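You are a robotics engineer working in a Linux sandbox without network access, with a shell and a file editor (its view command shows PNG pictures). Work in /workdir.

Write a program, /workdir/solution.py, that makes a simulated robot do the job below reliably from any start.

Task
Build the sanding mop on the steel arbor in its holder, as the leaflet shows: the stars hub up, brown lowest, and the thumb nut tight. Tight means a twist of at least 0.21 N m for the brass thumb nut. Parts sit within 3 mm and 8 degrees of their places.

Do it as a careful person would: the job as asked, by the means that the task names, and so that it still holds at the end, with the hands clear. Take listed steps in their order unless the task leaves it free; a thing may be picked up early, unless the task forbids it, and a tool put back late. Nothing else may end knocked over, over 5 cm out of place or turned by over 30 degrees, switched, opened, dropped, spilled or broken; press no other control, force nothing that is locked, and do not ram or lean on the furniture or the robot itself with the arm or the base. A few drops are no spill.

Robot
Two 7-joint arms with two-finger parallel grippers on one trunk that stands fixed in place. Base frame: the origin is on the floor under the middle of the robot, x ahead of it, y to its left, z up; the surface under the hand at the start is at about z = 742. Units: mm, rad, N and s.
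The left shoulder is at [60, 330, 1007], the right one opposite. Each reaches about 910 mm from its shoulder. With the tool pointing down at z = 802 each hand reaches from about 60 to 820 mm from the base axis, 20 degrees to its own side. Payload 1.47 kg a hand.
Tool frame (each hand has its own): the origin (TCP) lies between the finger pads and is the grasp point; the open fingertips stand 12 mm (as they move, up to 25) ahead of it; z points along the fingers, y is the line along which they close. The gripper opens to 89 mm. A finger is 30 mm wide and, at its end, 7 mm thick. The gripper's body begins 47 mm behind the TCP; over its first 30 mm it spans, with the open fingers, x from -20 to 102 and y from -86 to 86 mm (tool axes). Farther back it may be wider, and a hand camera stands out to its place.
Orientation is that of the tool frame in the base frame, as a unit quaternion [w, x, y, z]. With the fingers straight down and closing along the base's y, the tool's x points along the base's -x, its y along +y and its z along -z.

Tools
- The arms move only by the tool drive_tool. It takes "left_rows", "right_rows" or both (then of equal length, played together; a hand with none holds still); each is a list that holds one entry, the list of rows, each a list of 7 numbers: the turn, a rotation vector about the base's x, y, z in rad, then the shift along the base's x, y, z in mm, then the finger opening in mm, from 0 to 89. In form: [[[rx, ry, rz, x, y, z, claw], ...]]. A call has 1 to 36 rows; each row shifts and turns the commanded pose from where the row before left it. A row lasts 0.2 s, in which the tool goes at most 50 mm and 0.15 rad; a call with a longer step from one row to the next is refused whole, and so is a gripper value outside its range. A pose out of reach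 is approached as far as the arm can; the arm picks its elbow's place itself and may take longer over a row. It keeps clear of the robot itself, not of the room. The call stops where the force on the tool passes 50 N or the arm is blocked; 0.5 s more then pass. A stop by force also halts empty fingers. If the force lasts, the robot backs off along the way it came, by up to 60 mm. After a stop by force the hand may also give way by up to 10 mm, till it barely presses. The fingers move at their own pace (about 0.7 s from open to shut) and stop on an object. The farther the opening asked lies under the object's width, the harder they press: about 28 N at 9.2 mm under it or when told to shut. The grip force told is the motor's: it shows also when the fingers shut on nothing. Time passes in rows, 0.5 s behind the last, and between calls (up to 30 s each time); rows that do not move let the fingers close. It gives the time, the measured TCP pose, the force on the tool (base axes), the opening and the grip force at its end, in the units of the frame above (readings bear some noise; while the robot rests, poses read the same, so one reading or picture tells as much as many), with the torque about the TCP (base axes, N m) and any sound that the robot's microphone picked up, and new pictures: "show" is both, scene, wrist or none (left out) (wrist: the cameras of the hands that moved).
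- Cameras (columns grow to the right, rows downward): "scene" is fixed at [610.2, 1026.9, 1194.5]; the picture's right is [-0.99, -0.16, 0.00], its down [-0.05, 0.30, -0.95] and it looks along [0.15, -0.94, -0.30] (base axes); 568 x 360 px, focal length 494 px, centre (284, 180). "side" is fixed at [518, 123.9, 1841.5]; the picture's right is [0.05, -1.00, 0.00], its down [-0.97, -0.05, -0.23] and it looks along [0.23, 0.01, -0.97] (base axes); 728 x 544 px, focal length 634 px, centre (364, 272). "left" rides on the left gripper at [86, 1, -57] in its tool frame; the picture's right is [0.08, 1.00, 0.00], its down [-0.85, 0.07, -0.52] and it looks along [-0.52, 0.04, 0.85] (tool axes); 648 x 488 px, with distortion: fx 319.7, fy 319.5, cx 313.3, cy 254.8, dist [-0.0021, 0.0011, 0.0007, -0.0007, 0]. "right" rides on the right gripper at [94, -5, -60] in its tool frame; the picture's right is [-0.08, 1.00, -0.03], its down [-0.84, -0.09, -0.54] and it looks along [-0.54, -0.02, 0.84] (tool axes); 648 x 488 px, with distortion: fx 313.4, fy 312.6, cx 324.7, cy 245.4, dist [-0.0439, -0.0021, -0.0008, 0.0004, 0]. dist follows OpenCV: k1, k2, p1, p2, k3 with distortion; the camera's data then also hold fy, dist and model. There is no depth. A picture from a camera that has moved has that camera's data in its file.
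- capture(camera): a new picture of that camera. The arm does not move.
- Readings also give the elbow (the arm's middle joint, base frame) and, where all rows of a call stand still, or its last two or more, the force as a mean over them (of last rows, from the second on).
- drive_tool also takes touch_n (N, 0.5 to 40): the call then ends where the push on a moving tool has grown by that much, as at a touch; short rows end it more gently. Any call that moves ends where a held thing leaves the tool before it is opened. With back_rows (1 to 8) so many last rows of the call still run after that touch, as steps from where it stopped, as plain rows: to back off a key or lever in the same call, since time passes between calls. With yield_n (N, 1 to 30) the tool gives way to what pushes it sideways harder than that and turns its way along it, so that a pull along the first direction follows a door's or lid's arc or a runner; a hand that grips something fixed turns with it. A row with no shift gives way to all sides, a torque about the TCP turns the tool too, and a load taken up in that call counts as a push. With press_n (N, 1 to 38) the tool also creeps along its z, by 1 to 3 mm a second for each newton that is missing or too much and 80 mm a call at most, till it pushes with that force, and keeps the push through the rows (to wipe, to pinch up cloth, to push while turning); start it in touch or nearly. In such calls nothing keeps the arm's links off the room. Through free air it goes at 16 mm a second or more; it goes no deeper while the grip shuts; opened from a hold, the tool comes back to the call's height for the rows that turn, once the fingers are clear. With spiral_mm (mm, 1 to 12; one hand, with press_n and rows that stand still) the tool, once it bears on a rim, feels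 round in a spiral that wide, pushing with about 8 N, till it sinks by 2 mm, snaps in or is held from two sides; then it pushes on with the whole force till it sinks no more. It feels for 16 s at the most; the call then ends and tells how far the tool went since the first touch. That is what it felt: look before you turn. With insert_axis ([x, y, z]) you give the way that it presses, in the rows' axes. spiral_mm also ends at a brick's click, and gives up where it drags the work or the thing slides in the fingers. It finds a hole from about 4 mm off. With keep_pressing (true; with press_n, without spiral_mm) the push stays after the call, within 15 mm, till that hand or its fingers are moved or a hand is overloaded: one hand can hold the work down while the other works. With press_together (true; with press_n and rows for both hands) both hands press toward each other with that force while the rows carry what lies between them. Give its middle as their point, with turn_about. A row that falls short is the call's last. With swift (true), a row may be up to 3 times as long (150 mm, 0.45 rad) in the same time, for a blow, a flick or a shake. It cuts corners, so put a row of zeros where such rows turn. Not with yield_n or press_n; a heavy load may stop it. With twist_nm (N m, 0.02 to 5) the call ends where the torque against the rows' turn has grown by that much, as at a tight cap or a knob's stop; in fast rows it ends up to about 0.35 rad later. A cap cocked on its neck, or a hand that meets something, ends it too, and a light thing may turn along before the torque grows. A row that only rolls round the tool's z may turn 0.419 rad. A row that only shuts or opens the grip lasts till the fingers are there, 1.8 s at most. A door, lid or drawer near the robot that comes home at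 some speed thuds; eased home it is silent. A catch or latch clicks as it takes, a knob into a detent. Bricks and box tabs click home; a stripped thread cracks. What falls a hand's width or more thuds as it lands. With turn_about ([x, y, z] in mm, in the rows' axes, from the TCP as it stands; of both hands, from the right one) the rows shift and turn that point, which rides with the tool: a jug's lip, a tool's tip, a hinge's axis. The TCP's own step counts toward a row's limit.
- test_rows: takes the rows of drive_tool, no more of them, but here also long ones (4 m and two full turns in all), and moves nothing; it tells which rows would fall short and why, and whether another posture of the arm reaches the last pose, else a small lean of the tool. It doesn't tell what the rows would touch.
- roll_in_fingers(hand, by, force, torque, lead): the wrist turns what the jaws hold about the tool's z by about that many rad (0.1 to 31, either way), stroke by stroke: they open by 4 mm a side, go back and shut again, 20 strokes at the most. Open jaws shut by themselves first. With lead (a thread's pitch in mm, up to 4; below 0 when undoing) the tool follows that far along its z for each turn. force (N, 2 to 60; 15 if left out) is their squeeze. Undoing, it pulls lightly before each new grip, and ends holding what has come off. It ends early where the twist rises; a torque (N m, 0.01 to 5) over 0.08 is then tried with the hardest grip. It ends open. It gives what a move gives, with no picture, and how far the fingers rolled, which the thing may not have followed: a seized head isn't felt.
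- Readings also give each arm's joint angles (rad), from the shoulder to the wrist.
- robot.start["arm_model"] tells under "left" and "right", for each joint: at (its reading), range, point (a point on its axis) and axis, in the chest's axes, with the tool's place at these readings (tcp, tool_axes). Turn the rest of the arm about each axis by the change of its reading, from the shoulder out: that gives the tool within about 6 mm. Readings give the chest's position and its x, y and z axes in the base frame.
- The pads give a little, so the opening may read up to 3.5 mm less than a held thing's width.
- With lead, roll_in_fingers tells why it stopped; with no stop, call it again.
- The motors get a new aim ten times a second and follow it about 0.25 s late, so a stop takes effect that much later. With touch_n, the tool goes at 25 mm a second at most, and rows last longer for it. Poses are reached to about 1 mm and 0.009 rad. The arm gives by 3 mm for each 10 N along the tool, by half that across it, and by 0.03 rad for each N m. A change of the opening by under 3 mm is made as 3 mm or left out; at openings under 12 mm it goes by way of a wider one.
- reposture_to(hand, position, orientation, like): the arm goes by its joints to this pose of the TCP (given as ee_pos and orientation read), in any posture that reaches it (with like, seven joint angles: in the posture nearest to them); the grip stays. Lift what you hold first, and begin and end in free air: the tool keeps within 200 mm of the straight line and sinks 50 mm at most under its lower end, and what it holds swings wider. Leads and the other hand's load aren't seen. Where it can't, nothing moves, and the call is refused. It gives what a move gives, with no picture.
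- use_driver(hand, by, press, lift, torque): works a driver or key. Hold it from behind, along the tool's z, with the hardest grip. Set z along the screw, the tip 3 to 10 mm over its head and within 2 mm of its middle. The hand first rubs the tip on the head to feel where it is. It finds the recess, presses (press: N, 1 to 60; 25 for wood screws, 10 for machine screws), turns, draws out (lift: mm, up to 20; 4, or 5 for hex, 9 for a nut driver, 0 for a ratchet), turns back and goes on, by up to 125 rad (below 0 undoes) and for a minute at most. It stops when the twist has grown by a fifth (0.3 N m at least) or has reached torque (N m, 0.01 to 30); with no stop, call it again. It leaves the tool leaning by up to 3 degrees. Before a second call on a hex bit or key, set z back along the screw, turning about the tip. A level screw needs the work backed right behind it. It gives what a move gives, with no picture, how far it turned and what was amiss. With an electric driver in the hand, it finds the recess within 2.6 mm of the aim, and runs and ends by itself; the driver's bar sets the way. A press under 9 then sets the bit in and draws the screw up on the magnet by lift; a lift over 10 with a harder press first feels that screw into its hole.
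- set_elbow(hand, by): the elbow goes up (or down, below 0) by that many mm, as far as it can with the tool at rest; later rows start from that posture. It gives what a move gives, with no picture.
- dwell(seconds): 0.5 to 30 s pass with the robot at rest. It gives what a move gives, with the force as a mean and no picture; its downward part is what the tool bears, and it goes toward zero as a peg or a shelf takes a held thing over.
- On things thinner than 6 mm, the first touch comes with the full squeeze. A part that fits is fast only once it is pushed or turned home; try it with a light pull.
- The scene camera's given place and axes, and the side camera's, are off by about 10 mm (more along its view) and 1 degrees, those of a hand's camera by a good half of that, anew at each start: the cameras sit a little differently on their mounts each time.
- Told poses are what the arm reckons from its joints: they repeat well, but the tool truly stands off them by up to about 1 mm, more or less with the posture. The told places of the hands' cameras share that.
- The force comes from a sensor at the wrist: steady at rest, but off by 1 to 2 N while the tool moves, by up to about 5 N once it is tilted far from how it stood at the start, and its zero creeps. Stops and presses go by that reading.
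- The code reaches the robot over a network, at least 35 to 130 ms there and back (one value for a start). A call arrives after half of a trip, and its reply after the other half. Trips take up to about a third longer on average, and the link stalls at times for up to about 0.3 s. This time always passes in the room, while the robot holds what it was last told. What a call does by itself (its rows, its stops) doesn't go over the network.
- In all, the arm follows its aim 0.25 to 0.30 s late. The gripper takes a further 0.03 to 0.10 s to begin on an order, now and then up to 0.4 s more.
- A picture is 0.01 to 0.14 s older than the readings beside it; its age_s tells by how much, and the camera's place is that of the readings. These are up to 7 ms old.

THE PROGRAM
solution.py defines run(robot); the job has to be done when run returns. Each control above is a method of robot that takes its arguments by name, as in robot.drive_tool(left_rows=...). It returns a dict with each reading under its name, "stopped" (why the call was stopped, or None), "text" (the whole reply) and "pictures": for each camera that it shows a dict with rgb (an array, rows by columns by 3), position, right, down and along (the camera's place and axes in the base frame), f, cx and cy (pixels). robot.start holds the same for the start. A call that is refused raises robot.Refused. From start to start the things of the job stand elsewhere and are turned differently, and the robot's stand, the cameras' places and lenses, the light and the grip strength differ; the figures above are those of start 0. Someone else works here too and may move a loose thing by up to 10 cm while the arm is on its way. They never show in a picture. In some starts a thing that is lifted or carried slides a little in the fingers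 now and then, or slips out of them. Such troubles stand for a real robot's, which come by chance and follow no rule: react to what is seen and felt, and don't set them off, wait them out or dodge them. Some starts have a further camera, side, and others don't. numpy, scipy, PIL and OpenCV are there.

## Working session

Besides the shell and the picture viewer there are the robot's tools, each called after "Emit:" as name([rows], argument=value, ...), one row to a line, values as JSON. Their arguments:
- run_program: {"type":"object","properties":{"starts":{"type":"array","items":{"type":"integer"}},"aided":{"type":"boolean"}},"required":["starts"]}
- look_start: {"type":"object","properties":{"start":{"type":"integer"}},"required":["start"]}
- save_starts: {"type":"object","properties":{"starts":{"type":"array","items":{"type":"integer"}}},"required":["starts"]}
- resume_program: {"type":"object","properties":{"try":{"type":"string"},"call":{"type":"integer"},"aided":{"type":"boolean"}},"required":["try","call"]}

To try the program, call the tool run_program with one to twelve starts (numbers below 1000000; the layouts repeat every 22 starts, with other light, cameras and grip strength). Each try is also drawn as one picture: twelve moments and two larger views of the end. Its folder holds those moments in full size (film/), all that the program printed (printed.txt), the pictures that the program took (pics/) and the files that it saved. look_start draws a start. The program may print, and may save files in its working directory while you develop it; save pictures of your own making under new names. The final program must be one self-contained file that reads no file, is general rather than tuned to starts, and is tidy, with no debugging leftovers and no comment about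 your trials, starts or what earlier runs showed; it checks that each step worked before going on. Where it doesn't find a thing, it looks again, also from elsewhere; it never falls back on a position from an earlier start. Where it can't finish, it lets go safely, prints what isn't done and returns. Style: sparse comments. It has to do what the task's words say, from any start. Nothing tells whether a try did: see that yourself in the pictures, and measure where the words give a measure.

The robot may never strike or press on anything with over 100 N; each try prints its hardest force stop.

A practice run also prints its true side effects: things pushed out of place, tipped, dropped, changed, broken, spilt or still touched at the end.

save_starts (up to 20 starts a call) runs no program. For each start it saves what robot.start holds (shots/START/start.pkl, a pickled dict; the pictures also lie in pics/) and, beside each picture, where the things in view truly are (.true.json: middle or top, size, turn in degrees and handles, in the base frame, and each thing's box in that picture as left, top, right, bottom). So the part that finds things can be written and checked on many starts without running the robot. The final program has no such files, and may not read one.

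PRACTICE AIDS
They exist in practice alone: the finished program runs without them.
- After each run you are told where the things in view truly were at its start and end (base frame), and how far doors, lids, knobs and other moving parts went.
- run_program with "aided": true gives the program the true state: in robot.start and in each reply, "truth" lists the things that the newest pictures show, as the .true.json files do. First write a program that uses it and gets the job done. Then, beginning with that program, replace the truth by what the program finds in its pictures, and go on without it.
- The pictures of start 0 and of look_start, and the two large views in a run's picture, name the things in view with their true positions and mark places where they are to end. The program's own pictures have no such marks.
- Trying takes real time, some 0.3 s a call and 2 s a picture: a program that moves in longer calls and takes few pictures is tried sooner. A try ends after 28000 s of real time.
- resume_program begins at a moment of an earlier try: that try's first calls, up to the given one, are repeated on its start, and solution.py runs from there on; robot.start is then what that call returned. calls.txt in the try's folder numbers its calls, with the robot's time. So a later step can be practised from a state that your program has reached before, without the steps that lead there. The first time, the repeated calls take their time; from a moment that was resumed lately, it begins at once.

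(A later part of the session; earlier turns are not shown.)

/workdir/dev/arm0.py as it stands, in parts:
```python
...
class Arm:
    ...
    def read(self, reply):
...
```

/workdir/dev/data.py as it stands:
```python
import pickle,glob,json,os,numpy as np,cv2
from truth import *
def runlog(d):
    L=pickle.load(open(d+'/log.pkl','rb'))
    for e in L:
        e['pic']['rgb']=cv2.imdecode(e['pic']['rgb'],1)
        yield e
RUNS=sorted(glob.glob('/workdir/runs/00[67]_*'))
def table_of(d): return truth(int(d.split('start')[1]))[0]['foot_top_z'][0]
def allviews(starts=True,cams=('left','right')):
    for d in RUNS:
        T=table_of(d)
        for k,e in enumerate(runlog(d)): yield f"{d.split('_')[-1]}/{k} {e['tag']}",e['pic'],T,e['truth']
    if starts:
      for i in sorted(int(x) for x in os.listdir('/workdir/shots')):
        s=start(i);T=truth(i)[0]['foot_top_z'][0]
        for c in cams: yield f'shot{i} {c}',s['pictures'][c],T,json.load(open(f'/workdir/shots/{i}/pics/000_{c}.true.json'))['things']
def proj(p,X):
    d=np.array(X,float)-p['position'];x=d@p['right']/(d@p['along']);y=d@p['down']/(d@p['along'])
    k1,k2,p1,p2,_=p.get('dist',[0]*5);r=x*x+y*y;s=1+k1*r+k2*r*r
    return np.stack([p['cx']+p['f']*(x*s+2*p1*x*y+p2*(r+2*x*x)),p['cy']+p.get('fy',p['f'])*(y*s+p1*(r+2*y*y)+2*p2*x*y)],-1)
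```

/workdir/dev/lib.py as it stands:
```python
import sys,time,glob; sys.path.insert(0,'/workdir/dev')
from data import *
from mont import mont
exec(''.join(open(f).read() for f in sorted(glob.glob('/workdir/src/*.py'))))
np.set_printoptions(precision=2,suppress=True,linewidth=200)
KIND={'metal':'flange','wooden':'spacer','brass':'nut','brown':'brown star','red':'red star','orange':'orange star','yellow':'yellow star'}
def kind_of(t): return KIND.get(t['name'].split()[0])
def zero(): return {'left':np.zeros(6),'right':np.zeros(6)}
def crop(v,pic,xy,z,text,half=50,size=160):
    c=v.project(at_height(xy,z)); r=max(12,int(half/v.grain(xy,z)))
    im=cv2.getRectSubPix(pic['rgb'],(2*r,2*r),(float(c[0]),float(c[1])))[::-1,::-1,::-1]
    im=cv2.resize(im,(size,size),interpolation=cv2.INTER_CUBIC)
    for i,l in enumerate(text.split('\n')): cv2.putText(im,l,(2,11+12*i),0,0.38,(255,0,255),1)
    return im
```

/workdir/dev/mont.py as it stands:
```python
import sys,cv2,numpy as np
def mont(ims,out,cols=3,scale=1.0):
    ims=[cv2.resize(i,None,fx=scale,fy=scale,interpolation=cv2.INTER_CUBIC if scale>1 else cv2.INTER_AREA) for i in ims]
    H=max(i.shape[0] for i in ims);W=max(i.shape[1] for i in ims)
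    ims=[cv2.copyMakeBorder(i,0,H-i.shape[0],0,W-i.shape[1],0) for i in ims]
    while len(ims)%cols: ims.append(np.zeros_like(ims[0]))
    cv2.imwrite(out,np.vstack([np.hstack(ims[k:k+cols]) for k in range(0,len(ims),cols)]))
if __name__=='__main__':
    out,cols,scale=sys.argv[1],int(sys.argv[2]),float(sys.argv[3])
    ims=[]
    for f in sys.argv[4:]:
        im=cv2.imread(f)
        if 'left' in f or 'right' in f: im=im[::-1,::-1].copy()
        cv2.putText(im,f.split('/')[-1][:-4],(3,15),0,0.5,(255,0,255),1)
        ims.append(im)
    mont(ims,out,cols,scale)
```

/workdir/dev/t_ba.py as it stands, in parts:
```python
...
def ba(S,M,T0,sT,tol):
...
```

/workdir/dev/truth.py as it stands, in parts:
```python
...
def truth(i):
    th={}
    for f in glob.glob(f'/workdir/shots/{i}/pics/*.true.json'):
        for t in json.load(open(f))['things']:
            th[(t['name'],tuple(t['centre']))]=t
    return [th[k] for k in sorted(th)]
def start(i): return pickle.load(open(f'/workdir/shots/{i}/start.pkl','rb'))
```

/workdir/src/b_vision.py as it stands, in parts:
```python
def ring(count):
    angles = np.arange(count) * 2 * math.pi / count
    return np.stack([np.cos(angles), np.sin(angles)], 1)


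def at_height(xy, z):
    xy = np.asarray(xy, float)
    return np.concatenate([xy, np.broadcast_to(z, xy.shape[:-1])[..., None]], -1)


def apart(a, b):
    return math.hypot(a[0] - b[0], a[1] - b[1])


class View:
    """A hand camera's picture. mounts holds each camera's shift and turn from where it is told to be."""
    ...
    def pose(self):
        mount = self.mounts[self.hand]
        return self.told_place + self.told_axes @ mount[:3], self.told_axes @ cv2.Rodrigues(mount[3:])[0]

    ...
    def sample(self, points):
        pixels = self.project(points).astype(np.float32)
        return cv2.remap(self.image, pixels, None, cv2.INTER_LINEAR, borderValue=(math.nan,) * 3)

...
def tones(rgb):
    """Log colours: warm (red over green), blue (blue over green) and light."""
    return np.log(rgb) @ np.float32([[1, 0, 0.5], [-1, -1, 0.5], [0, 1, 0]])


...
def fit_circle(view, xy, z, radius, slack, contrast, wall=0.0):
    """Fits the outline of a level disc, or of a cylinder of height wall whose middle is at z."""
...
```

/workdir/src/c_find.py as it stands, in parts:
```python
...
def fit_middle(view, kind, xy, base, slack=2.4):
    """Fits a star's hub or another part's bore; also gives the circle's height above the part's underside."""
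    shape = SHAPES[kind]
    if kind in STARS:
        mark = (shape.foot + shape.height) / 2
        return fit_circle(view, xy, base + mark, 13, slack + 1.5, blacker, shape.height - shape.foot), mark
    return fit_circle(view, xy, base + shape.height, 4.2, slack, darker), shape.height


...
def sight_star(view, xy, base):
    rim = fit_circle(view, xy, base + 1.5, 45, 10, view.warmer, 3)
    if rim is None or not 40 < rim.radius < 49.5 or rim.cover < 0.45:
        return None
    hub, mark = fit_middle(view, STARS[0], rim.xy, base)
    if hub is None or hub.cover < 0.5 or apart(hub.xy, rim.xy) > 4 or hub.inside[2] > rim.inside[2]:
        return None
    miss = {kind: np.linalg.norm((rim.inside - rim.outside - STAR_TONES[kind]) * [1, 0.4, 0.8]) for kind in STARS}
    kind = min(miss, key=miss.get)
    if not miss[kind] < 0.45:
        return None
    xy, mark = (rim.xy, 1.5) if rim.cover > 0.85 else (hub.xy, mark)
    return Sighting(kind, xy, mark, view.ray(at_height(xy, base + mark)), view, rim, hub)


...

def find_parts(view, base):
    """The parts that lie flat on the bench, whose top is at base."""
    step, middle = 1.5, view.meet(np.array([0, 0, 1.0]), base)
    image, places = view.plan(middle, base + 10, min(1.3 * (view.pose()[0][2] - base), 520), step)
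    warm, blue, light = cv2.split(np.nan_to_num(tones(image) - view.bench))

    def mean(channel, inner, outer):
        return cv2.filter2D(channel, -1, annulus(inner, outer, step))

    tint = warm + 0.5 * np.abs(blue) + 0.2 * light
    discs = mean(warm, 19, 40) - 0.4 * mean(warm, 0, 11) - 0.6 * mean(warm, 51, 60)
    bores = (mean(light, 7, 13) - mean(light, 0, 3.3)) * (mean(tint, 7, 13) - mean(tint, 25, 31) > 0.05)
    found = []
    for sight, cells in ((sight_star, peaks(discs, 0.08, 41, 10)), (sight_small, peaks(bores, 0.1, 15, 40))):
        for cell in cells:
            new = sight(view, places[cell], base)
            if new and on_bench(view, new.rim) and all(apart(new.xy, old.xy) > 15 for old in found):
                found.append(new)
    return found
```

```bash
cd /workdir && python3 - <<'EOF'
s=open('/workdir/src/c_find.py').read()
s=s.replace('''        mark = (shape.foot + shape.height) / 2
        return fit_circle(view, xy, base + mark, 13, slack + 1.5, blacker, shape.height - shape.foot), mark''','''        return fit_circle(view, xy, base + 9, 13.3, slack + 1.5, blacker, 8), 9''')
s=s.replace("base + 1.5, 45, 10, view.warmer, 3)","base + 3, 45, 10, view.warmer)").replace("(rim.xy, 1.5)","(rim.xy, 3)").replace("40 < rim.radius < 49.5","41 < rim.radius < 50.5")
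s=s.replace('''def find_parts(''','''def fit_holder(view, xy, base):
    """Fits the outline of the square block; gives its middle, its turn and the contrast of its weakest side."""
    shifts, along = np.arange(-21, 21.1, 0.5), np.linspace(-32, 32, 13)
    to_camera, best = view.pose()[0][:2] - xy, (0, xy, 0, 0)
    for yaw in np.radians(np.arange(0, 90, 2)):
        normals = ring(4) @ turned(yaw).T
        sides = []
        for normal, tangent in zip(normals, np.roll(normals, 1, 0)):
            z = base if normal @ to_camera > HOLDER_HALF else base + HOLDER_TOP
            points = xy + along[:, None, None] * tangent + (HOLDER_HALF + shifts)[:, None] * normal
            warm = np.clip(tones(view.sample(at_height(points, z)))[..., 0] - view.bench[0], 0, 0.4)
            sides.append(np.maximum(np.nan_to_num(warm[:, :-8] - warm[:, 8:]).mean(0), 0))
        pairs = [np.stack([sides[i], sides[i + 2][::-1]]) for i in (0, 1)]
        picks = [pair.prod(0).argmax() for pair in pairs]
        edges = np.concatenate([pair[:, pick] for pair, pick in zip(pairs, picks)])
        if edges.prod() > best[0]:
            best = edges.prod(), xy + shifts[4:-4][picks] @ normals[:2], yaw, edges.min()
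    return best[1:]


def fit_shaft(view, xy, low, high):
    """The level direction across the line of sight, and how far along it the shaft stands from xy."""
    sight = xy - view.pose()[0][:2]
    across = np.array([-sight[1], sight[0]]) / np.linalg.norm(sight)
    offsets, heights = np.arange(-80, 81) * 0.1, np.arange(low, high, 0.5)
    strip = view.sample(at_height(np.tile(xy + offsets[:, None] * across, (len(heights), 1, 1)), heights[:, None]))
    strip = cv2.GaussianBlur(np.nan_to_num(np.log(strip)), (0, 0), 1.5, sigmaY=3)
    edge = np.sqrt(np.linalg.norm(np.gradient(strip, axis=1), axis=-1)).mean(0)
    span = round(20 * ARBOR_RADIUS)
    DBG.append((strip,edge))
    return across, offsets[(edge[:-span] * edge[span:]).argmax() + span // 2]

DBG=[]
def find_parts(''')
open('/workdir/src/c_find.py','w').write(s)
s=open('/workdir/src/b_vision.py').read()
s=s.replace('''def apart(''','''def turned(angle):
    return np.array([[math.cos(angle), -math.sin(angle)], [math.sin(angle), math.cos(angle)]])


def apart(''')
open('/workdir/src/b_vision.py','w').write(s)
EOF
cd dev; python3 t_ba.py | grep -v -e survey -e hover -e touch | cut -c1-150; cat > t_arb.py <<'EOF'
from lib import *
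MM=pickle.load(open('mounts.pkl','rb')); ims=[]
for d in RUNS:
    T=table_of(d); L=list(runlog(d))[:7]; M={'left':MM[d]}
    A=np.array([t for e in L for t in e['truth'] if 'arbor' in t['name']][0]['centre'][:2])
    V=[View(e['pic'],'left',M) for e in L]
    t0=time.time(); H=[fit_holder(v,A+[7,-6],T) for v in V]
    print(d[-8:],' | '.join('%4.1f %4.1f %2.0f %.2f'%(*(h[0]-A),np.degrees(h[1]),h[2]) for h in H),round(time.time()-t0,2))
    h=np.mean([h[0] for h in H[4:]],0)
    for lo,hi in((60,100),(100,135),(135,152),(100,152)):
        S=[fit_shaft(v,h,T+lo,T+hi) for v in V[4:]]
        N=np.array([s[0] for s in S]);o=np.array([s[1] for s in S])
        x=np.linalg.lstsq(N,o,rcond=None)[0]; y=np.linalg.solve(np.c_[N,np.ones(3)],o)
        print('   ',lo,h-A,o,h+x-A,h+y[:2]-A,round(y[2],2))
    for st,ed in DBG[-3:]:
        im=np.clip(np.exp(st)[::-1,:,::-1],0,255).astype(np.uint8); im=np.vstack([im,np.zeros((60,161,3),np.uint8)])
        cv2.polylines(im,[np.c_[np.arange(161),163-58*ed/ed.max()].astype(np.int32)],False,(255,255,255)); ims.append(im)
mont(ims,'/tmp/m.png',9)
EOF
python3 t_arb.py
```

```text
6_start3 743.0
 +arbor [ 1.55  4.42  6.85 -2.53 -5.24  2.89] [743.46   0.49  10.    54.  ] [0.37 0.72 0.6  1.39 0.89 0.78 0.63]
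   close  fl -1.3  0.9 | br -1.2  2.0 | sp -1.2  0.2 | re -1.0  1.0 | sp -0.6 -0.4 | or -1.1  0.9 | sp -1.2  0.3 | ye -0.9  1.6 | fl -1.1  1.0 | nu -0
   grip   fl -1.3  0.9 | br -1.5  1.3 | sp -1.2  0.7 | re -1.1  1.3 | sp -1.4  0.9 | or -1.4  1.4 | sp -1.3  0.8 | ye -0.7  1.3 | fl -0.7  1.8 | nu -1
_start13 746.0
 +arbor [-7.7   1.11  1.53 -1.26  5.02 -3.37] [745.21   0.32  10.    60.  ] [0.28 0.62 0.53 1.23 0.71 0.72 0.59]
   close  fl -0.6 -0.1 | sp  0.4  0.5 | ye -1.0  0.9 | nu -0.5  0.2
   grip   fl -0.2  0.3 | sp -1.1  0.7 | ye -0.5  0.4 | nu -0.4  0.4
_start16 738.0
 +arbor [ 5.56 -1.64 -2.04 -8.38 -3.68 -4.89] [739.29   0.33  10.    57.  ] [0.31 0.69 0.63 1.36 0.77 0.75 0.64]
   close  fl -0.7  0.4 | sp -0.3 -0.2 | ye -0.8  0.0 | nu -1.0  0.2
   grip   fl -1.5  0.5 | sp -0.7 -0.3 | ye -0.8  0.2 | nu -1.0  0.5
_start28 745.0
 +arbor [-2.31 -0.57 17.19  5.16  2.14  2.31] [745.5    0.23  10.    53.  ] [0.35 0.72 0.62 1.36 0.9  0.75 0.66]
   close  fl  0.4  0.4 | sp -0.3  0.4 | ye -0.1 -0.1 | nu -0.2 -0.3
   grip   fl  0.2 -0.4 | sp  0.1  0.0 | ye -0.9  0.5 | nu -0.0 -0.3
_start29 733.0
 +arbor [-3.51 -3.36  2.01 -1.93  0.66 -0.23] [734.23   0.26  10.    56.  ] [0.27 0.7  0.71 1.49 0.67 0.69 0.68]
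   close  fl -0.6 -0.2 | sp -0.3  0.4 | br  0.4  0.5 | nu -0.0  0.2
   grip   fl -0.2  0.3 | sp -0.7  0.0 | br -0.0  0.2 | nu -0.7  0.4
7_start5 737.0
 +arbor [-0.93  1.68 -2.22  3.42 -1.11 -6.03] [736.94   0.45  10.    54.  ] [0.32 0.64 0.59 1.27 0.83 0.83 0.61]
   close  fl  0.1 -0.9 | sp -0.3 -0.2 | ye -0.6 -0.3 | nu  0.1 -1.1
   grip   fl  0.4 -0.6 | sp -0.3  0.7 | ye -0.2 -0.1 | nu -0.7 -0.2
7_start9 749.0
 +arbor [2.52 4.76 3.35 3.96 4.31 2.46] [750.01   0.3   10.    56.  ] [0.28 0.69 0.65 1.51 0.73 0.71 0.6 ]
   close  fl -0.2 -0.7 | sp -0.6  0.5 | br -0.4 -0.2 | nu -0.2  0.5
   grip   fl -0.1 -0.3 | sp -0.2  0.9 | br -0.5  0.6 | nu -0.3  0.4
6_start3 -1.2 -1.8  2 0.15 | -1.5 -1.5  0 0.14 | -1.0 -0.5  0 0.16 | -1.0 -0.5  0 0.20 | -1.0 -0.5  0 0.23 | -0.5 -1.0  0 0.21 | -1.0 -1.5  0 0.22 0.21
    60 [-0.83 -1.  ] [0.4 1.  0.2] [-0.53 -1.04] [-0.51 -0.57] 0.64
    100 [-0.83 -1.  ] [0.6 1.2 0.3] [-0.53 -1.08] [-0.5  -0.48] 0.83
    135 [-0.83 -1.  ] [ 0.1  1.4 -0.3] [-0.15 -0.56] [-0.12 -0.1 ] 0.63
    100 [-0.83 -1.  ] [0.5 1.2 0.3] [-0.48 -1.1 ] [-0.45 -0.53] 0.79
_start13 -1.2 -0.3  2 0.20 | -1.5  0.5  0 0.20 | -1.0  0.0  0 0.21 | -0.5  0.5  0 0.27 | -1.0  0.0  0 0.30 | -0.5  0.0  0 0.27 | -0.5  0.0  0 0.30 0.23
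    60 [-0.67  0.  ] [ 0.2  0.5 -0.3] [-0.55  0.39] [-0.57  0.59] 0.27
    100 [-0.67  0.  ] [ 0.1  0.6 -0.2] [-0.44  0.31] [-0.46  0.51] 0.29
    135 [-0.67  0.  ] [ 0.   0.6 -0.4] [-0.41  0.49] [-0.42  0.65] 0.22
    100 [-0.67  0.  ] [ 0.1  0.6 -0.3] [-0.45  0.4 ] [-0.47  0.6 ] 0.27
_start16 -0.3 -0.5  8 0.23 | -0.4  0.0  8 0.25 |  0.1  0.1  8 0.26 | -0.8 -0.5  8 0.27 | -0.3 -0.5  8 0.32 |  0.2 -0.4  8 0.28 | -0.4  0.0  8 0.30 0.25
    60 [-0.2  -0.28] [-0.2  0.2 -0.6] [0.04 0.28] [0.03 0.23] -0.07
    100 [-0.2  -0.28] [-0.1  0.5 -0.6] [0.14 0.33] [0.15 0.4 ] 0.1
    135 [-0.2  -0.28] [-0.1  0.4 -0.7] [0.1  0.42] [0.1  0.45] 0.05
    100 [-0.2  -0.28] [-0.1  0.4 -0.6] [0.09 0.32] [0.09 0.36] 0.06
_start28 -0.5 -0.7 10 0.18 | -0.6 -0.2 10 0.17 | -0.1 -0.1 10 0.17 | -0.0 -0.6 10 0.22 | -0.6 -0.2 10 0.26 | -0.6 -0.2 10 0.25 | -0.5 -0.7 10 0.24 0.24
    60 [-0.59 -0.4 ] [-0.4  0.5  0. ] [-0.14 -0.32] [-0.14 -0.29] 0.04
    100 [-0.59 -0.4 ] [-0.3  0.6  0.2] [-0.12 -0.49] [-0.13 -0.38] 0.16
    135 [-0.59 -0.4 ] [ 0.   0.5 -0.4] [-0.4   0.08] [-0.42  0.2 ] 0.17
    100 [-0.59 -0.4 ] [-0.2  0.6  0. ] [-0.2  -0.29] [-0.21 -0.17] 0.18
_start29  0.0 -1.5  0 0.11 |  0.0 -1.0  0 0.18 |  0.5  0.0  0 0.15 |  0.0 -0.5  0 0.20 |  0.0 -0.5  0 0.24 |  0.0 -0.5  0 0.25 |  0.0 -0.5  0 0.21 0.21
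    60 [ 0.  -0.5] [ 0.2  0.  -0.5] [0.1  0.01] [0.11 0.03] 0.03
    100 [ 0.  -0.5] [ 0.3  0.  -0.3] [-0.01 -0.14] [ 0.01 -0.08] 0.1
    135 [ 0.  -0.5] [ 0.3  0.  -0.3] [-0.01 -0.14] [ 0.01 -0.08] 0.1
    100 [ 0.  -0.5] [ 0.3  0.  -0.3] [-0.01 -0.14] [ 0.01 -0.08] 0.1
7_start5 -0.2 -1.2  2 0.20 | -0.7 -0.8  2 0.21 | -0.2 -0.2  2 0.18 | -0.7 -0.8  2 0.26 | -0.2 -0.7  2 0.31 | -0.2 -0.7  2 0.28 | -0.2 -0.7  2 0.30 0.29
    60 [-0.19 -0.75] [-0.1  0.  -0.5] [-0.06 -0.29] [-0.07 -0.36] -0.1
    100 [-0.19 -0.75] [ 0.   0.1 -0.4] [-0.07 -0.36] [-0.07 -0.36] -0.0
    135 [-0.19 -0.75] [-0.5  0.2 -0.4] [ 0.22 -0.46] [ 0.2  -0.59] -0.18
    100 [-0.19 -0.75] [-0.1  0.2 -0.4] [ 0.03 -0.38] [ 0.03 -0.38] -0.0
7_start9  0.0 -0.7 84 0.15 |  0.6 -0.3 84 0.20 |  0.4 -0.5 86 0.20 | -0.2 -1.0 86 0.20 | -0.2 -1.0 86 0.24 |  0.0 -0.7 84 0.22 | -0.2 -1.0 86 0.21 0.29
    60 [-0.11 -0.91] [-0.3  0.2 -0.3] [ 0.17 -0.66] [ 0.17 -0.71] -0.08
    100 [-0.11 -0.91] [-0.1  0.1 -0.2] [ 0.01 -0.72] [ 0.01 -0.74] -0.03
    135 [-0.11 -0.91] [ 0.   0.2 -0.9] [ 0.09 -0.03] [ 0.09 -0.05] -0.02
    100 [-0.11 -0.91] [-0.1  0.2 -0.2] [ 0.06 -0.72] [ 0.07 -0.7 ] 0.02
```

View /tmp/m.png

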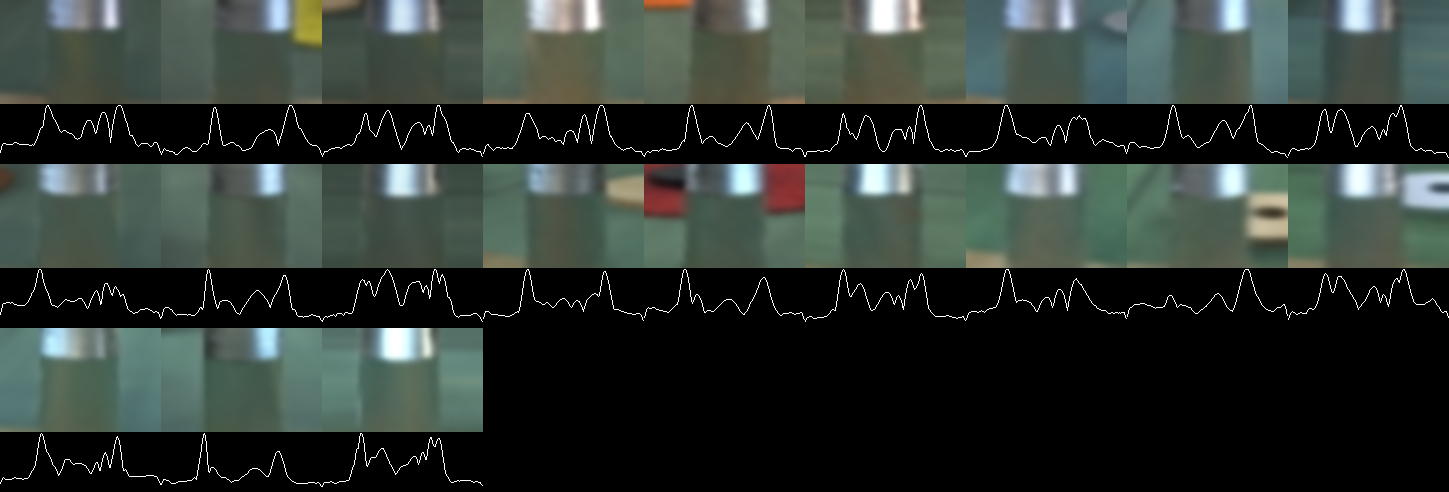

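```bash
cd /workdir/dev && sed -i '/DBG/d' ../src/c_find.py && python3 - <<'EOF'
from lib import *
rows={}
for i in sorted(int(x) for x in os.listdir('/workdir/shots')):
    tr=truth(i); A=[t for t in tr if 'arbor' in t['name']][0]['centre']
    P=[t for t in tr if kind_of(t)]
    far=sorted([(round(apart(t['centre'],SHOULDERS['left'])),round(apart(t['centre'],SHOULDERS['right'])),kind_of(t)[:2]) for t in P],reverse=True)
    near=sorted([(round(apart(t['centre'],A)),kind_of(t)[:2]) for t in P])
    if i<44 or i%22 in(0,19): print(i,'A',A[:2],round(apart(A,SHOULDERS['left'])),'far',*['%d/%d%s'%f for f in far if f[0]>705],'min',far[-1][0],'near',*['%d%s'%n for n in near if n[0]<112])
EOF
python3 - <<'EOF'
import pickle,numpy as np
s=pickle.load(open('/workdir/shots/3/start.pkl','rb'))
m=s['arm_model']['left']
print(m if len(str(m))<2500 else str(m)[:2500])
EOF
```

```text
{'at': [-1.06413, -0.42272, 0.34941, 2.00643, 0.14137, 1.53694, 2.39337], 'range': [[-3.05433, 3.05433], [-2.02458, 2.05949], [-3.05433, 3.05433], [-0.05236, 3.15905], [-3.05433, 3.05433], [-1.65806, 3.10669], [-3.05433, 3.05433]], 'point': [[60.0, 330.0, 0.0], [60.0, 330.0, 0.0], [1.7, 224.9, 267.2], [39.2, 255.5, 287.5], [299.5, 482.3, 352.0], [299.5, 482.3, 352.0], [355.1, 533.9, 254.8]], 'axis': [[0.0, 0.0, -1.0], [-0.8743, 0.4853, 0.0], [0.1991, 0.3586, -0.912], [-0.67, 0.729, 0.1404], [-0.7324, -0.68, 0.0355], [-0.6804, 0.7328, -0.0004], [0.001, 0.0014, 1.0]], 'slides': [False, False, False, False, False, False, False], 'tcp': [354.9, 533.7, 105.1], 'tool_axes': [[-1.0, -0.0002, 0.001], [-0.0002, 1.0, -0.0014], [-0.001, -0.0014, -1.0]]}Traceback (most recent call last):
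  File "<stdin>", line 4, in <module>
IndexError: list index out of range
```

```bash
cd /workdir/dev && python3 - <<'EOF'
from lib import *
rows={}
for i in sorted(int(x) for x in os.listdir('/workdir/shots')):
    tr=truth(i); A=[t for t in tr if 'arbor' in t['name']]
    if not A: print(i,'no arbor',len(tr)); continue
    A=A[0]['centre']
    P=[t for t in tr if kind_of(t)]
    far=sorted([(round(apart(t['centre'],SHOULDERS['left'])),round(apart(t['centre'],SHOULDERS['right'])),kind_of(t)[:2]) for t in P],reverse=True)
    near=sorted([(round(apart(t['centre'],A)),kind_of(t)[:2]) for t in P])
    if i<44 or i%22 in(0,19): print(i,len(P),'A',*map(int,A[:2]),round(apart(A,SHOULDERS['left'])),'far',*['%d/%d%s'%f for f in far if f[0]>705],'min',far[-1][0],'near',*['%d%s'%n for n in near if n[0]<112])
EOF
```

```text
0 no arbor 10
1 10 A 677 251 622 far 794/1180br min 455 near
2 10 A 560 307 501 far min 374 near 99nu
3 10 A 578 280 520 far min 359 near
4 10 A 584 79 581 far 734/529ye 707/665nu min 422 near 92sp 103fl
5 10 A 575 260 520 far min 308 near 98sp
6 10 A 578 412 524 far min 314 near 91nu
7 10 A 559 81 558 far 787/582sp 766/660or min 456 near 102sp
8 10 A 580 294 521 far 708/1106br min 300 near 78sp
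9 10 A 630 316 570 far 744/1090re 716/1013fl 708/828or min 430 near 93sp 111nu
10 10 A 568 84 564 far 767/699sp min 345 near 77fl
11 10 A 582 46 594 far 821/607br 743/654nu 714/688sp min 348 near
12 10 A 658 365 599 far 783/1221or min 344 near 69sp 98fl
13 10 A 572 299 513 far min 331 near 87fl 102sp
14 10 A 637 410 583 far 811/1235re min 436 near 102fl
15 10 A 557 443 510 far min 360 near 75sp
16 10 A 578 327 518 far min 367 near 101sp
17 10 A 581 391 525 far min 341 near 98fl
18 10 A 586 83 581 far 764/571or min 362 near 90nu 93sp 101fl
19 10 A 735 248 680 far 854/785re 806/891fl 794/996sp 755/1026or 719/1080ye min 526 near
20 10 A 597 127 574 far 788/767sp min 404 near 104fl
21 10 A 595 381 537 far 767/817nu 708/1171re min 369 near 101sp
22 no arbor 10
23 10 A 677 251 622 far 794/1180br min 455 near
24 10 A 560 307 501 far min 374 near 99nu
25 10 A 578 280 520 far min 359 near
26 10 A 584 79 581 far 733/529ye 707/665nu min 422 near 92sp 103fl
27 10 A 575 260 520 far min 308 near 98sp
28 10 A 578 412 524 far min 314 near 91nu
29 10 A 559 81 558 far 787/582sp 766/660or min 455 near 102sp
30 10 A 580 294 521 far 708/1106br min 300 near 78sp
31 no arbor 10
32 10 A 568 84 564 far 767/699sp min 345 near 77fl
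33 10 A 582 46 594 far 821/607br 743/654nu 714/688sp min 348 near
34 10 A 658 364 599 far 784/1222or min 344 near 69sp 99fl
35 10 A 571 299 512 far min 331 near 87fl 103sp
36 no arbor 10
37 10 A 557 443 510 far min 360 near 75sp
38 10 A 578 326 518 far min 367 near 101sp
39 10 A 581 391 525 far min 341 near 98fl
40 10 A 586 83 581 far 764/571or min 362 near 90nu 93sp 101fl
41 10 A 636 263 580 far 761/697re 706/815fl min 426 near
42 10 A 597 127 574 far 788/767sp min 404 near 104fl
43 10 A 596 381 538 far 768/817nu 708/1171re min 369 near 100sp
44 10 A 607 174 569 far 859/783fl 719/765br min 348 near 107nu
63 10 A 735 248 680 far 854/785re 806/891fl 794/996sp 755/1026or 719/1080ye min 526 near
66 no arbor 10
85 10 A 636 263 580 far 761/697re 706/815fl min 426 near
88 no arbor 10
107 10 A 636 263 580 far 761/697re 706/815fl min 426 near
110 10 A 607 174 569 far 859/783fl 719/765br min 348 near 107nu
129 10 A 735 248 680 far 854/785re 806/891fl 794/996sp 755/1026or 719/1080ye min 526 near
132 no arbor 10
154 no arbor 10
220000 10 A 607 174 569 far 859/783fl 719/765br min 348 near 107nu
500016 no arbor 10
```

View /workdir/start0/pics/000_side.png

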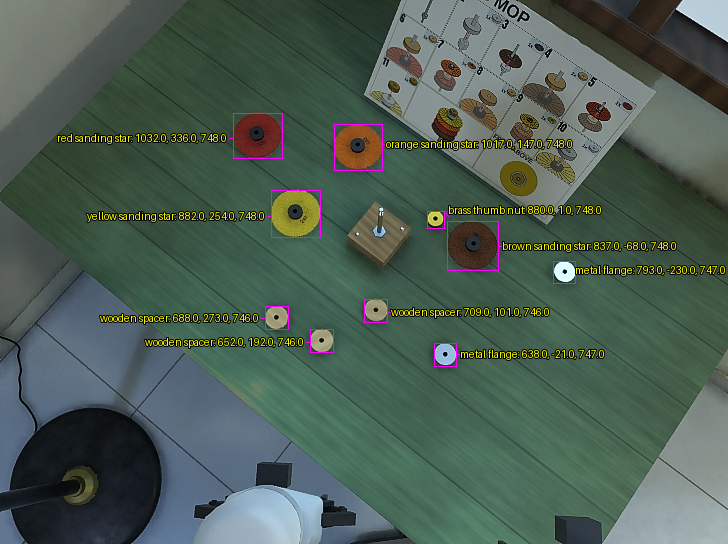

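```bash
cd /workdir && sed -n '/== brass/,$p' runs/006_start3/printed.txt | cut -c1-330 | tail -22; cd dev; python3 - <<'EOF'
from lib import *
MM=pickle.load(open('mounts.pkl','rb'))
for d in RUNS:
    T=table_of(d); M={'left':MM[d]}; out=[];W={}
    for e in runlog(d):
        w=e['tag'].split(); v=View(e['pic'],'left',M)
        if w[0] in('grip','held'):
            k=KIND[w[1]]
            if w[0]=='grip': zg=e['pos'][2]-T
            c,m=fit_middle(v,k,e['pos'][:2],e['pos'][2]-zg)
            out.append((k[:2] if w[0]=='grip' else '>')+(' none' if c is None else '%5.1f%5.1f r%.2f'%(*(e['axes'].T@(np.r_[c.xy,e['pos'][2]-zg+m]-e['pos']))[:2],c.radius)))
        elif w[0] in('survey','arbor'):
            for s in find_parts(v,T):
                if s.kind in('flange','spacer'):
                    t=[t for t in e['truth'] if apart(t['centre'],s.xy)<8]
                    if t: W.setdefault((t[0]['name'][:1],*t[0]['centre']),[]).append([s.rim.radius,s.rim.inside@[1,-1,0]])
    print(d[-8:],' '.join(out[:8])); print('    ',*[k[0]+str(np.median(W[k],0)) for k in sorted(W)])
EOF
```

```text
  l 238.8 [472.  213.  812.8] err [ 0.   0.  -0.2] [1. 4. 4.] F [-0.2 -0.3  0.2] w 48.0 0.1 {} 
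  l 241.3 [472.  212.9 769.4] err [ 0.  -0.1  0.7] [0. 3. 4.] F [-0.4 -0.2  0. ] w 48.0 0.1 {'touch_n': 5} 
  l 242.3 [472.3 212.7 769. ] err [ 0.3 -0.3  0.3] [0. 3. 4.] F [-0.1 -0.4  0.4] w 30.0 25.4 {} 
HELD grip [-0.3 -0.7 20. ] [473.0, 213.0, 749.0] 0 -29.0
  l 244.0 [471.6 212.7 958.2] err [-0.4 -0.3  0.2] [0. 6. 1.] F [-0.5  0.2 -0.7] w 30.0 25.0 {} 
  l 246.9 [577.8 279.8 958.8] err [-0.2 -0.2  0.8] [-2. -2.  0.] F [-0.4 -0.3 -0.4] w 30.0 25.8 {} 
  l 248.1 [577.8 280.1 931.6] err [-0.2  0.1  0.9] [-2.  0. -2.] F [-0.1 -0.2 -0.3] w 30.0 25.0 {} 
HELD held [ 0.2  0.  19.6] [578.0, 280.0, 912.0] 0 57.0
  l 252.3 [578.2 279.6 917.9] err [ 0.2 -0.4  7.2] [-2. -2. -2.] F [-0.2  0.2  0.6] w 30.0 25.2 {'touch_n': 4} stopped in row 18 (left hand): the force on the tool changed by as much as was asked; the commanded pose now lies on the row's line, as far along as the tool got
HELD on [ 0.7 -0.5 19.9] [579.0, 280.0, 898.0] 0 57.0
  l 253.6 [578.3 279.7 917.9] err [0.1 0.1 0. ] [-0. -2.  0.] F [-1.1  0.   5. ] w 30.0 25.2 {'press_n': 5} 
HELD on [ 0.6 -0.4 19.9] [579.0, 280.0, 898.0] 0 57.0
ROLL 281.8 [578.2 280.5 916.9] [ 0.  -0.2  0.1] [ 0.03  0.01 -0.01] 45.2 fingers rolled: 6.283 | strokes: 4 ['stopped', 'text', 'time_s', 'chest position', 'chest axes', 'fingers rolled', 'strokes', 'truth', 'pictures']
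HELD rolled [-0.1  0.6 19.9] [578.0, 280.0, 897.0] 0 58.0
ROLL 311.0 [578.2 281.5 915.8] [-0.2 -0.4  0.1] [ 0.05 -0.01  0.  ] 45.2 fingers rolled: 6.283 | strokes: 4 ['stopped', 'text', 'time_s', 'chest position', 'chest axes', 'fingers rolled', 'strokes', 'truth', 'pictures']
HELD rolled [-0.1  1.8 19.8] [578.0, 280.0, 896.0] 0 61.0
ROLL 375.9 [577.6 280.1 914.5] [-0.2 -0.4 -0.2] [ 0.06 -0.01  0.  ] 45.2 fingers rolled: 18.5 | strokes: 7 ['stopped', 'text', 'time_s', 'chest position', 'chest axes', 'fingers rolled', 'strokes', 'truth', 'pictures']
HELD rolled [-0.2 -0.4 22.5] [578.0, 280.0, 892.0] 0 90.0
ROLL 429.1 [576.9 280.2 913.8] [0.1 0.  0.2] [-0.01  0.04  0.01] 44.0 fingers rolled: 7.191 | strokes: 6 | stopped: the twist at the wrist rose to the torque asked for ['stopped', 'text', 'time_s', 'chest position', 'chest axes', 'fingers rolled', 'strokes', 'truth', 'pictures']
HELD rolled [ 0.7  0.8 22.8] [578.0, 280.0, 891.0] 0 35.0
  l 430.4 [576.7 280.2 973.4] err [-0.2  0.  -0.4] [0. 0. 0.] F [-0.1 -0.1 -0.2] w 44.0 0.0 {} 
HELD after [-0.1  1.8 82.4] [578.0, 280.0, 891.0] 0 35.0
6_start3 fl -1.0  1.1 r4.30 > -1.3  0.9 r4.30 br -1.4  1.2 r13.75 > -1.1  0.9 r13.50 sp -1.1  0.7 r4.21 > -0.9  1.1 r4.43 re -1.1  1.1 r13.77 > -0.4  1.1 r13.34
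     m[19.12 -0.04] m[18.9  -0.04] w[19.92  0.36] w[20.    0.34] w[19.89  0.34]
_start13 fl  1.2  0.2 r4.20 >  0.5  0.1 r4.20 sp  1.2  0.2 r4.27 >  1.2  0.1 r4.34 ye  0.6  0.5 r13.30 >  0.5  0.2 r13.37 nu  1.0  0.2 r4.21 >  1.4 -0.1 r4.16
     m[18.87  0.06] m[18.86  0.07] w[19.89  0.56] w[19.74  0.49] w[19.76  0.51]
_start16 fl -2.3  0.1 r4.31 > -2.2  0.1 r4.31 sp  0.7 -0.2 r4.22 >  0.9  0.1 r4.33 ye  0.9  0.0 r13.54 >  0.4  0.0 r13.50 nu -2.2  0.2 r4.22 > -2.9 -0.0 r4.34
     m[18.88 -0.17] m[18.92 -0.15] w[19.88  0.45] w[19.75  0.3 ] w[19.75  0.29]
_start28 fl  0.8  0.3 r4.22 >  1.1 -0.2 r4.20 sp  0.9  0.2 r4.33 >  0.9  0.3 r4.32 ye  0.9  0.2 r13.24 >  1.5  0.4 r13.13 nu  0.6  0.2 r4.21 >  0.0  0.7 r4.21
     m[18.95 -0.12] m[18.65 -0.17] w[19.92  0.4 ] w[19.87  0.34] w[19.84  0.31]
_start29 fl -2.5  0.3 r4.21 > -1.8  0.1 r4.38 sp -1.1  0.0 r4.29 > -1.2  0.3 r4.33 br -1.5  0.1 r13.58 > -1.6  0.2 r13.45 nu -2.2 -0.1 r4.21 > -2.0  0.2 r4.32
     m[18.77 -0.11] m[18.7  -0.11] w[19.68  0.31] w[19.76  0.24] w[19.71  0.28]
7_start5 fl  0.3  0.1 r4.14 > -0.7 -0.0 r4.20 sp -0.1  0.4 r4.21 > -0.2  0.1 r4.21 ye -0.3 -0.3 r13.54 > -0.4 -0.2 r13.22 nu -0.5  0.5 r4.10 > -1.1  0.0 r4.20
     m[18.92 -0.16] m[19.04 -0.14] w[19.99  0.22] w[19.86  0.24] w[19.82  0.28]
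7_start9 fl  1.1 -0.1 r4.22 >  1.2  0.1 r4.30 sp  0.3 -0.3 r4.31 >  0.5 -0.4 r4.32 br -0.4 -0.2 r13.27 > -0.1 -0.3 r13.52 nu -0.6 -0.3 r4.39 > -0.7 -0.3 r4.31
     m[18.87 -0.18] m[18.67 -0.1 ] w[19.85  0.26] w[19.74  0.2 ] w[19.65  0.18]
```

```bash
cd /workdir/dev; cat > /tmp/t2.py <<'EOF'
import sys; sys.path.insert(0,'/workdir/dev')
from t_ba import *
for d in RUNS:
    T=table_of(d); L=list(runlog(d)); M={'left':pickle.load(open('mounts.pkl','rb'))[d]}
    V=[View(e['pic'],'left',M) for e in L]
    SS={i:find_parts(v,T) for i,v in enumerate(V) if L[i]['tag'].split()[0] in('survey','arbor','arbor_hi','hover','close')}
    K=sorted(SS); o=[]
    for use in (K[:7],K[3:7],K[:9],K[3:9],K[:13],K):
        r=ba([s for i in use for s in SS[i]],M,T,7,5); E=[]
        for e,v in zip(L,V):
            w=e['tag'].split()
            if w[0]=='grip':
                k=KIND[w[1]]; t=min([t for t in e['truth'] if kind_of(t)==k],key=lambda t:apart(t['centre'],e['pos']))
                c,_=fit_middle(v,k,e['pos'][:2],r[0]); E.append((e['axes'].T@np.r_[c.xy-t['centre'][:2],0])[:2])
        o.append('%5.1f%5.1f T%4.1f'%(*np.mean(E,0),r[0]-T))
    print(d[-8:],' |'.join(o))
EOF
python3 /tmp/t2.py
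```

```text
6_start3  -1.2  1.2 T 0.5 | -1.1  0.2 T-0.2 | -0.7  1.0 T 0.4 | -0.8  0.6 T 0.2 | -0.7  0.7 T 0.4 | -0.5  0.7 T 0.4
_start13  -0.7  0.5 T-0.8 | -0.5  0.2 T-0.4 | -0.6  0.4 T-0.6 | -0.3  0.1 T-0.3 | -0.7  0.5 T-0.8 | -0.6  0.4 T-0.8
_start16  -1.1  0.2 T 1.3 | -0.7  0.4 T 1.3 | -1.0  0.2 T 1.1 | -0.9  0.3 T 1.0 | -0.5  0.1 T 0.9 | -0.5  0.2 T 0.8
_start28  -0.3  0.0 T 0.6 |  0.9 -0.1 T 3.9 | -0.4 -0.0 T 0.5 | -0.1 -0.2 T 3.4 | -0.2  0.0 T 0.5 | -0.2  0.0 T 0.6
_start29  -0.5  0.2 T 1.2 |  0.3  0.2 T 3.2 | -0.4  0.2 T 1.2 | -0.2  0.1 T 3.1 | -0.4  0.2 T 1.3 | -0.3  0.2 T 1.2
7_start5  -0.2 -0.1 T-0.1 | -0.9  0.1 T-1.7 | -0.3 -0.2 T-0.2 | -0.2 -0.1 T-1.5 | -0.3 -0.2 T-0.3 | -0.4 -0.2 T-0.3
7_start9  -0.4  0.4 T 1.1 | -0.8  0.6 T-1.0 | -0.3  0.4 T 0.9 | -0.6  0.7 T-1.0 | -0.3  0.4 T 0.8 | -0.3  0.5 T 0.8
```

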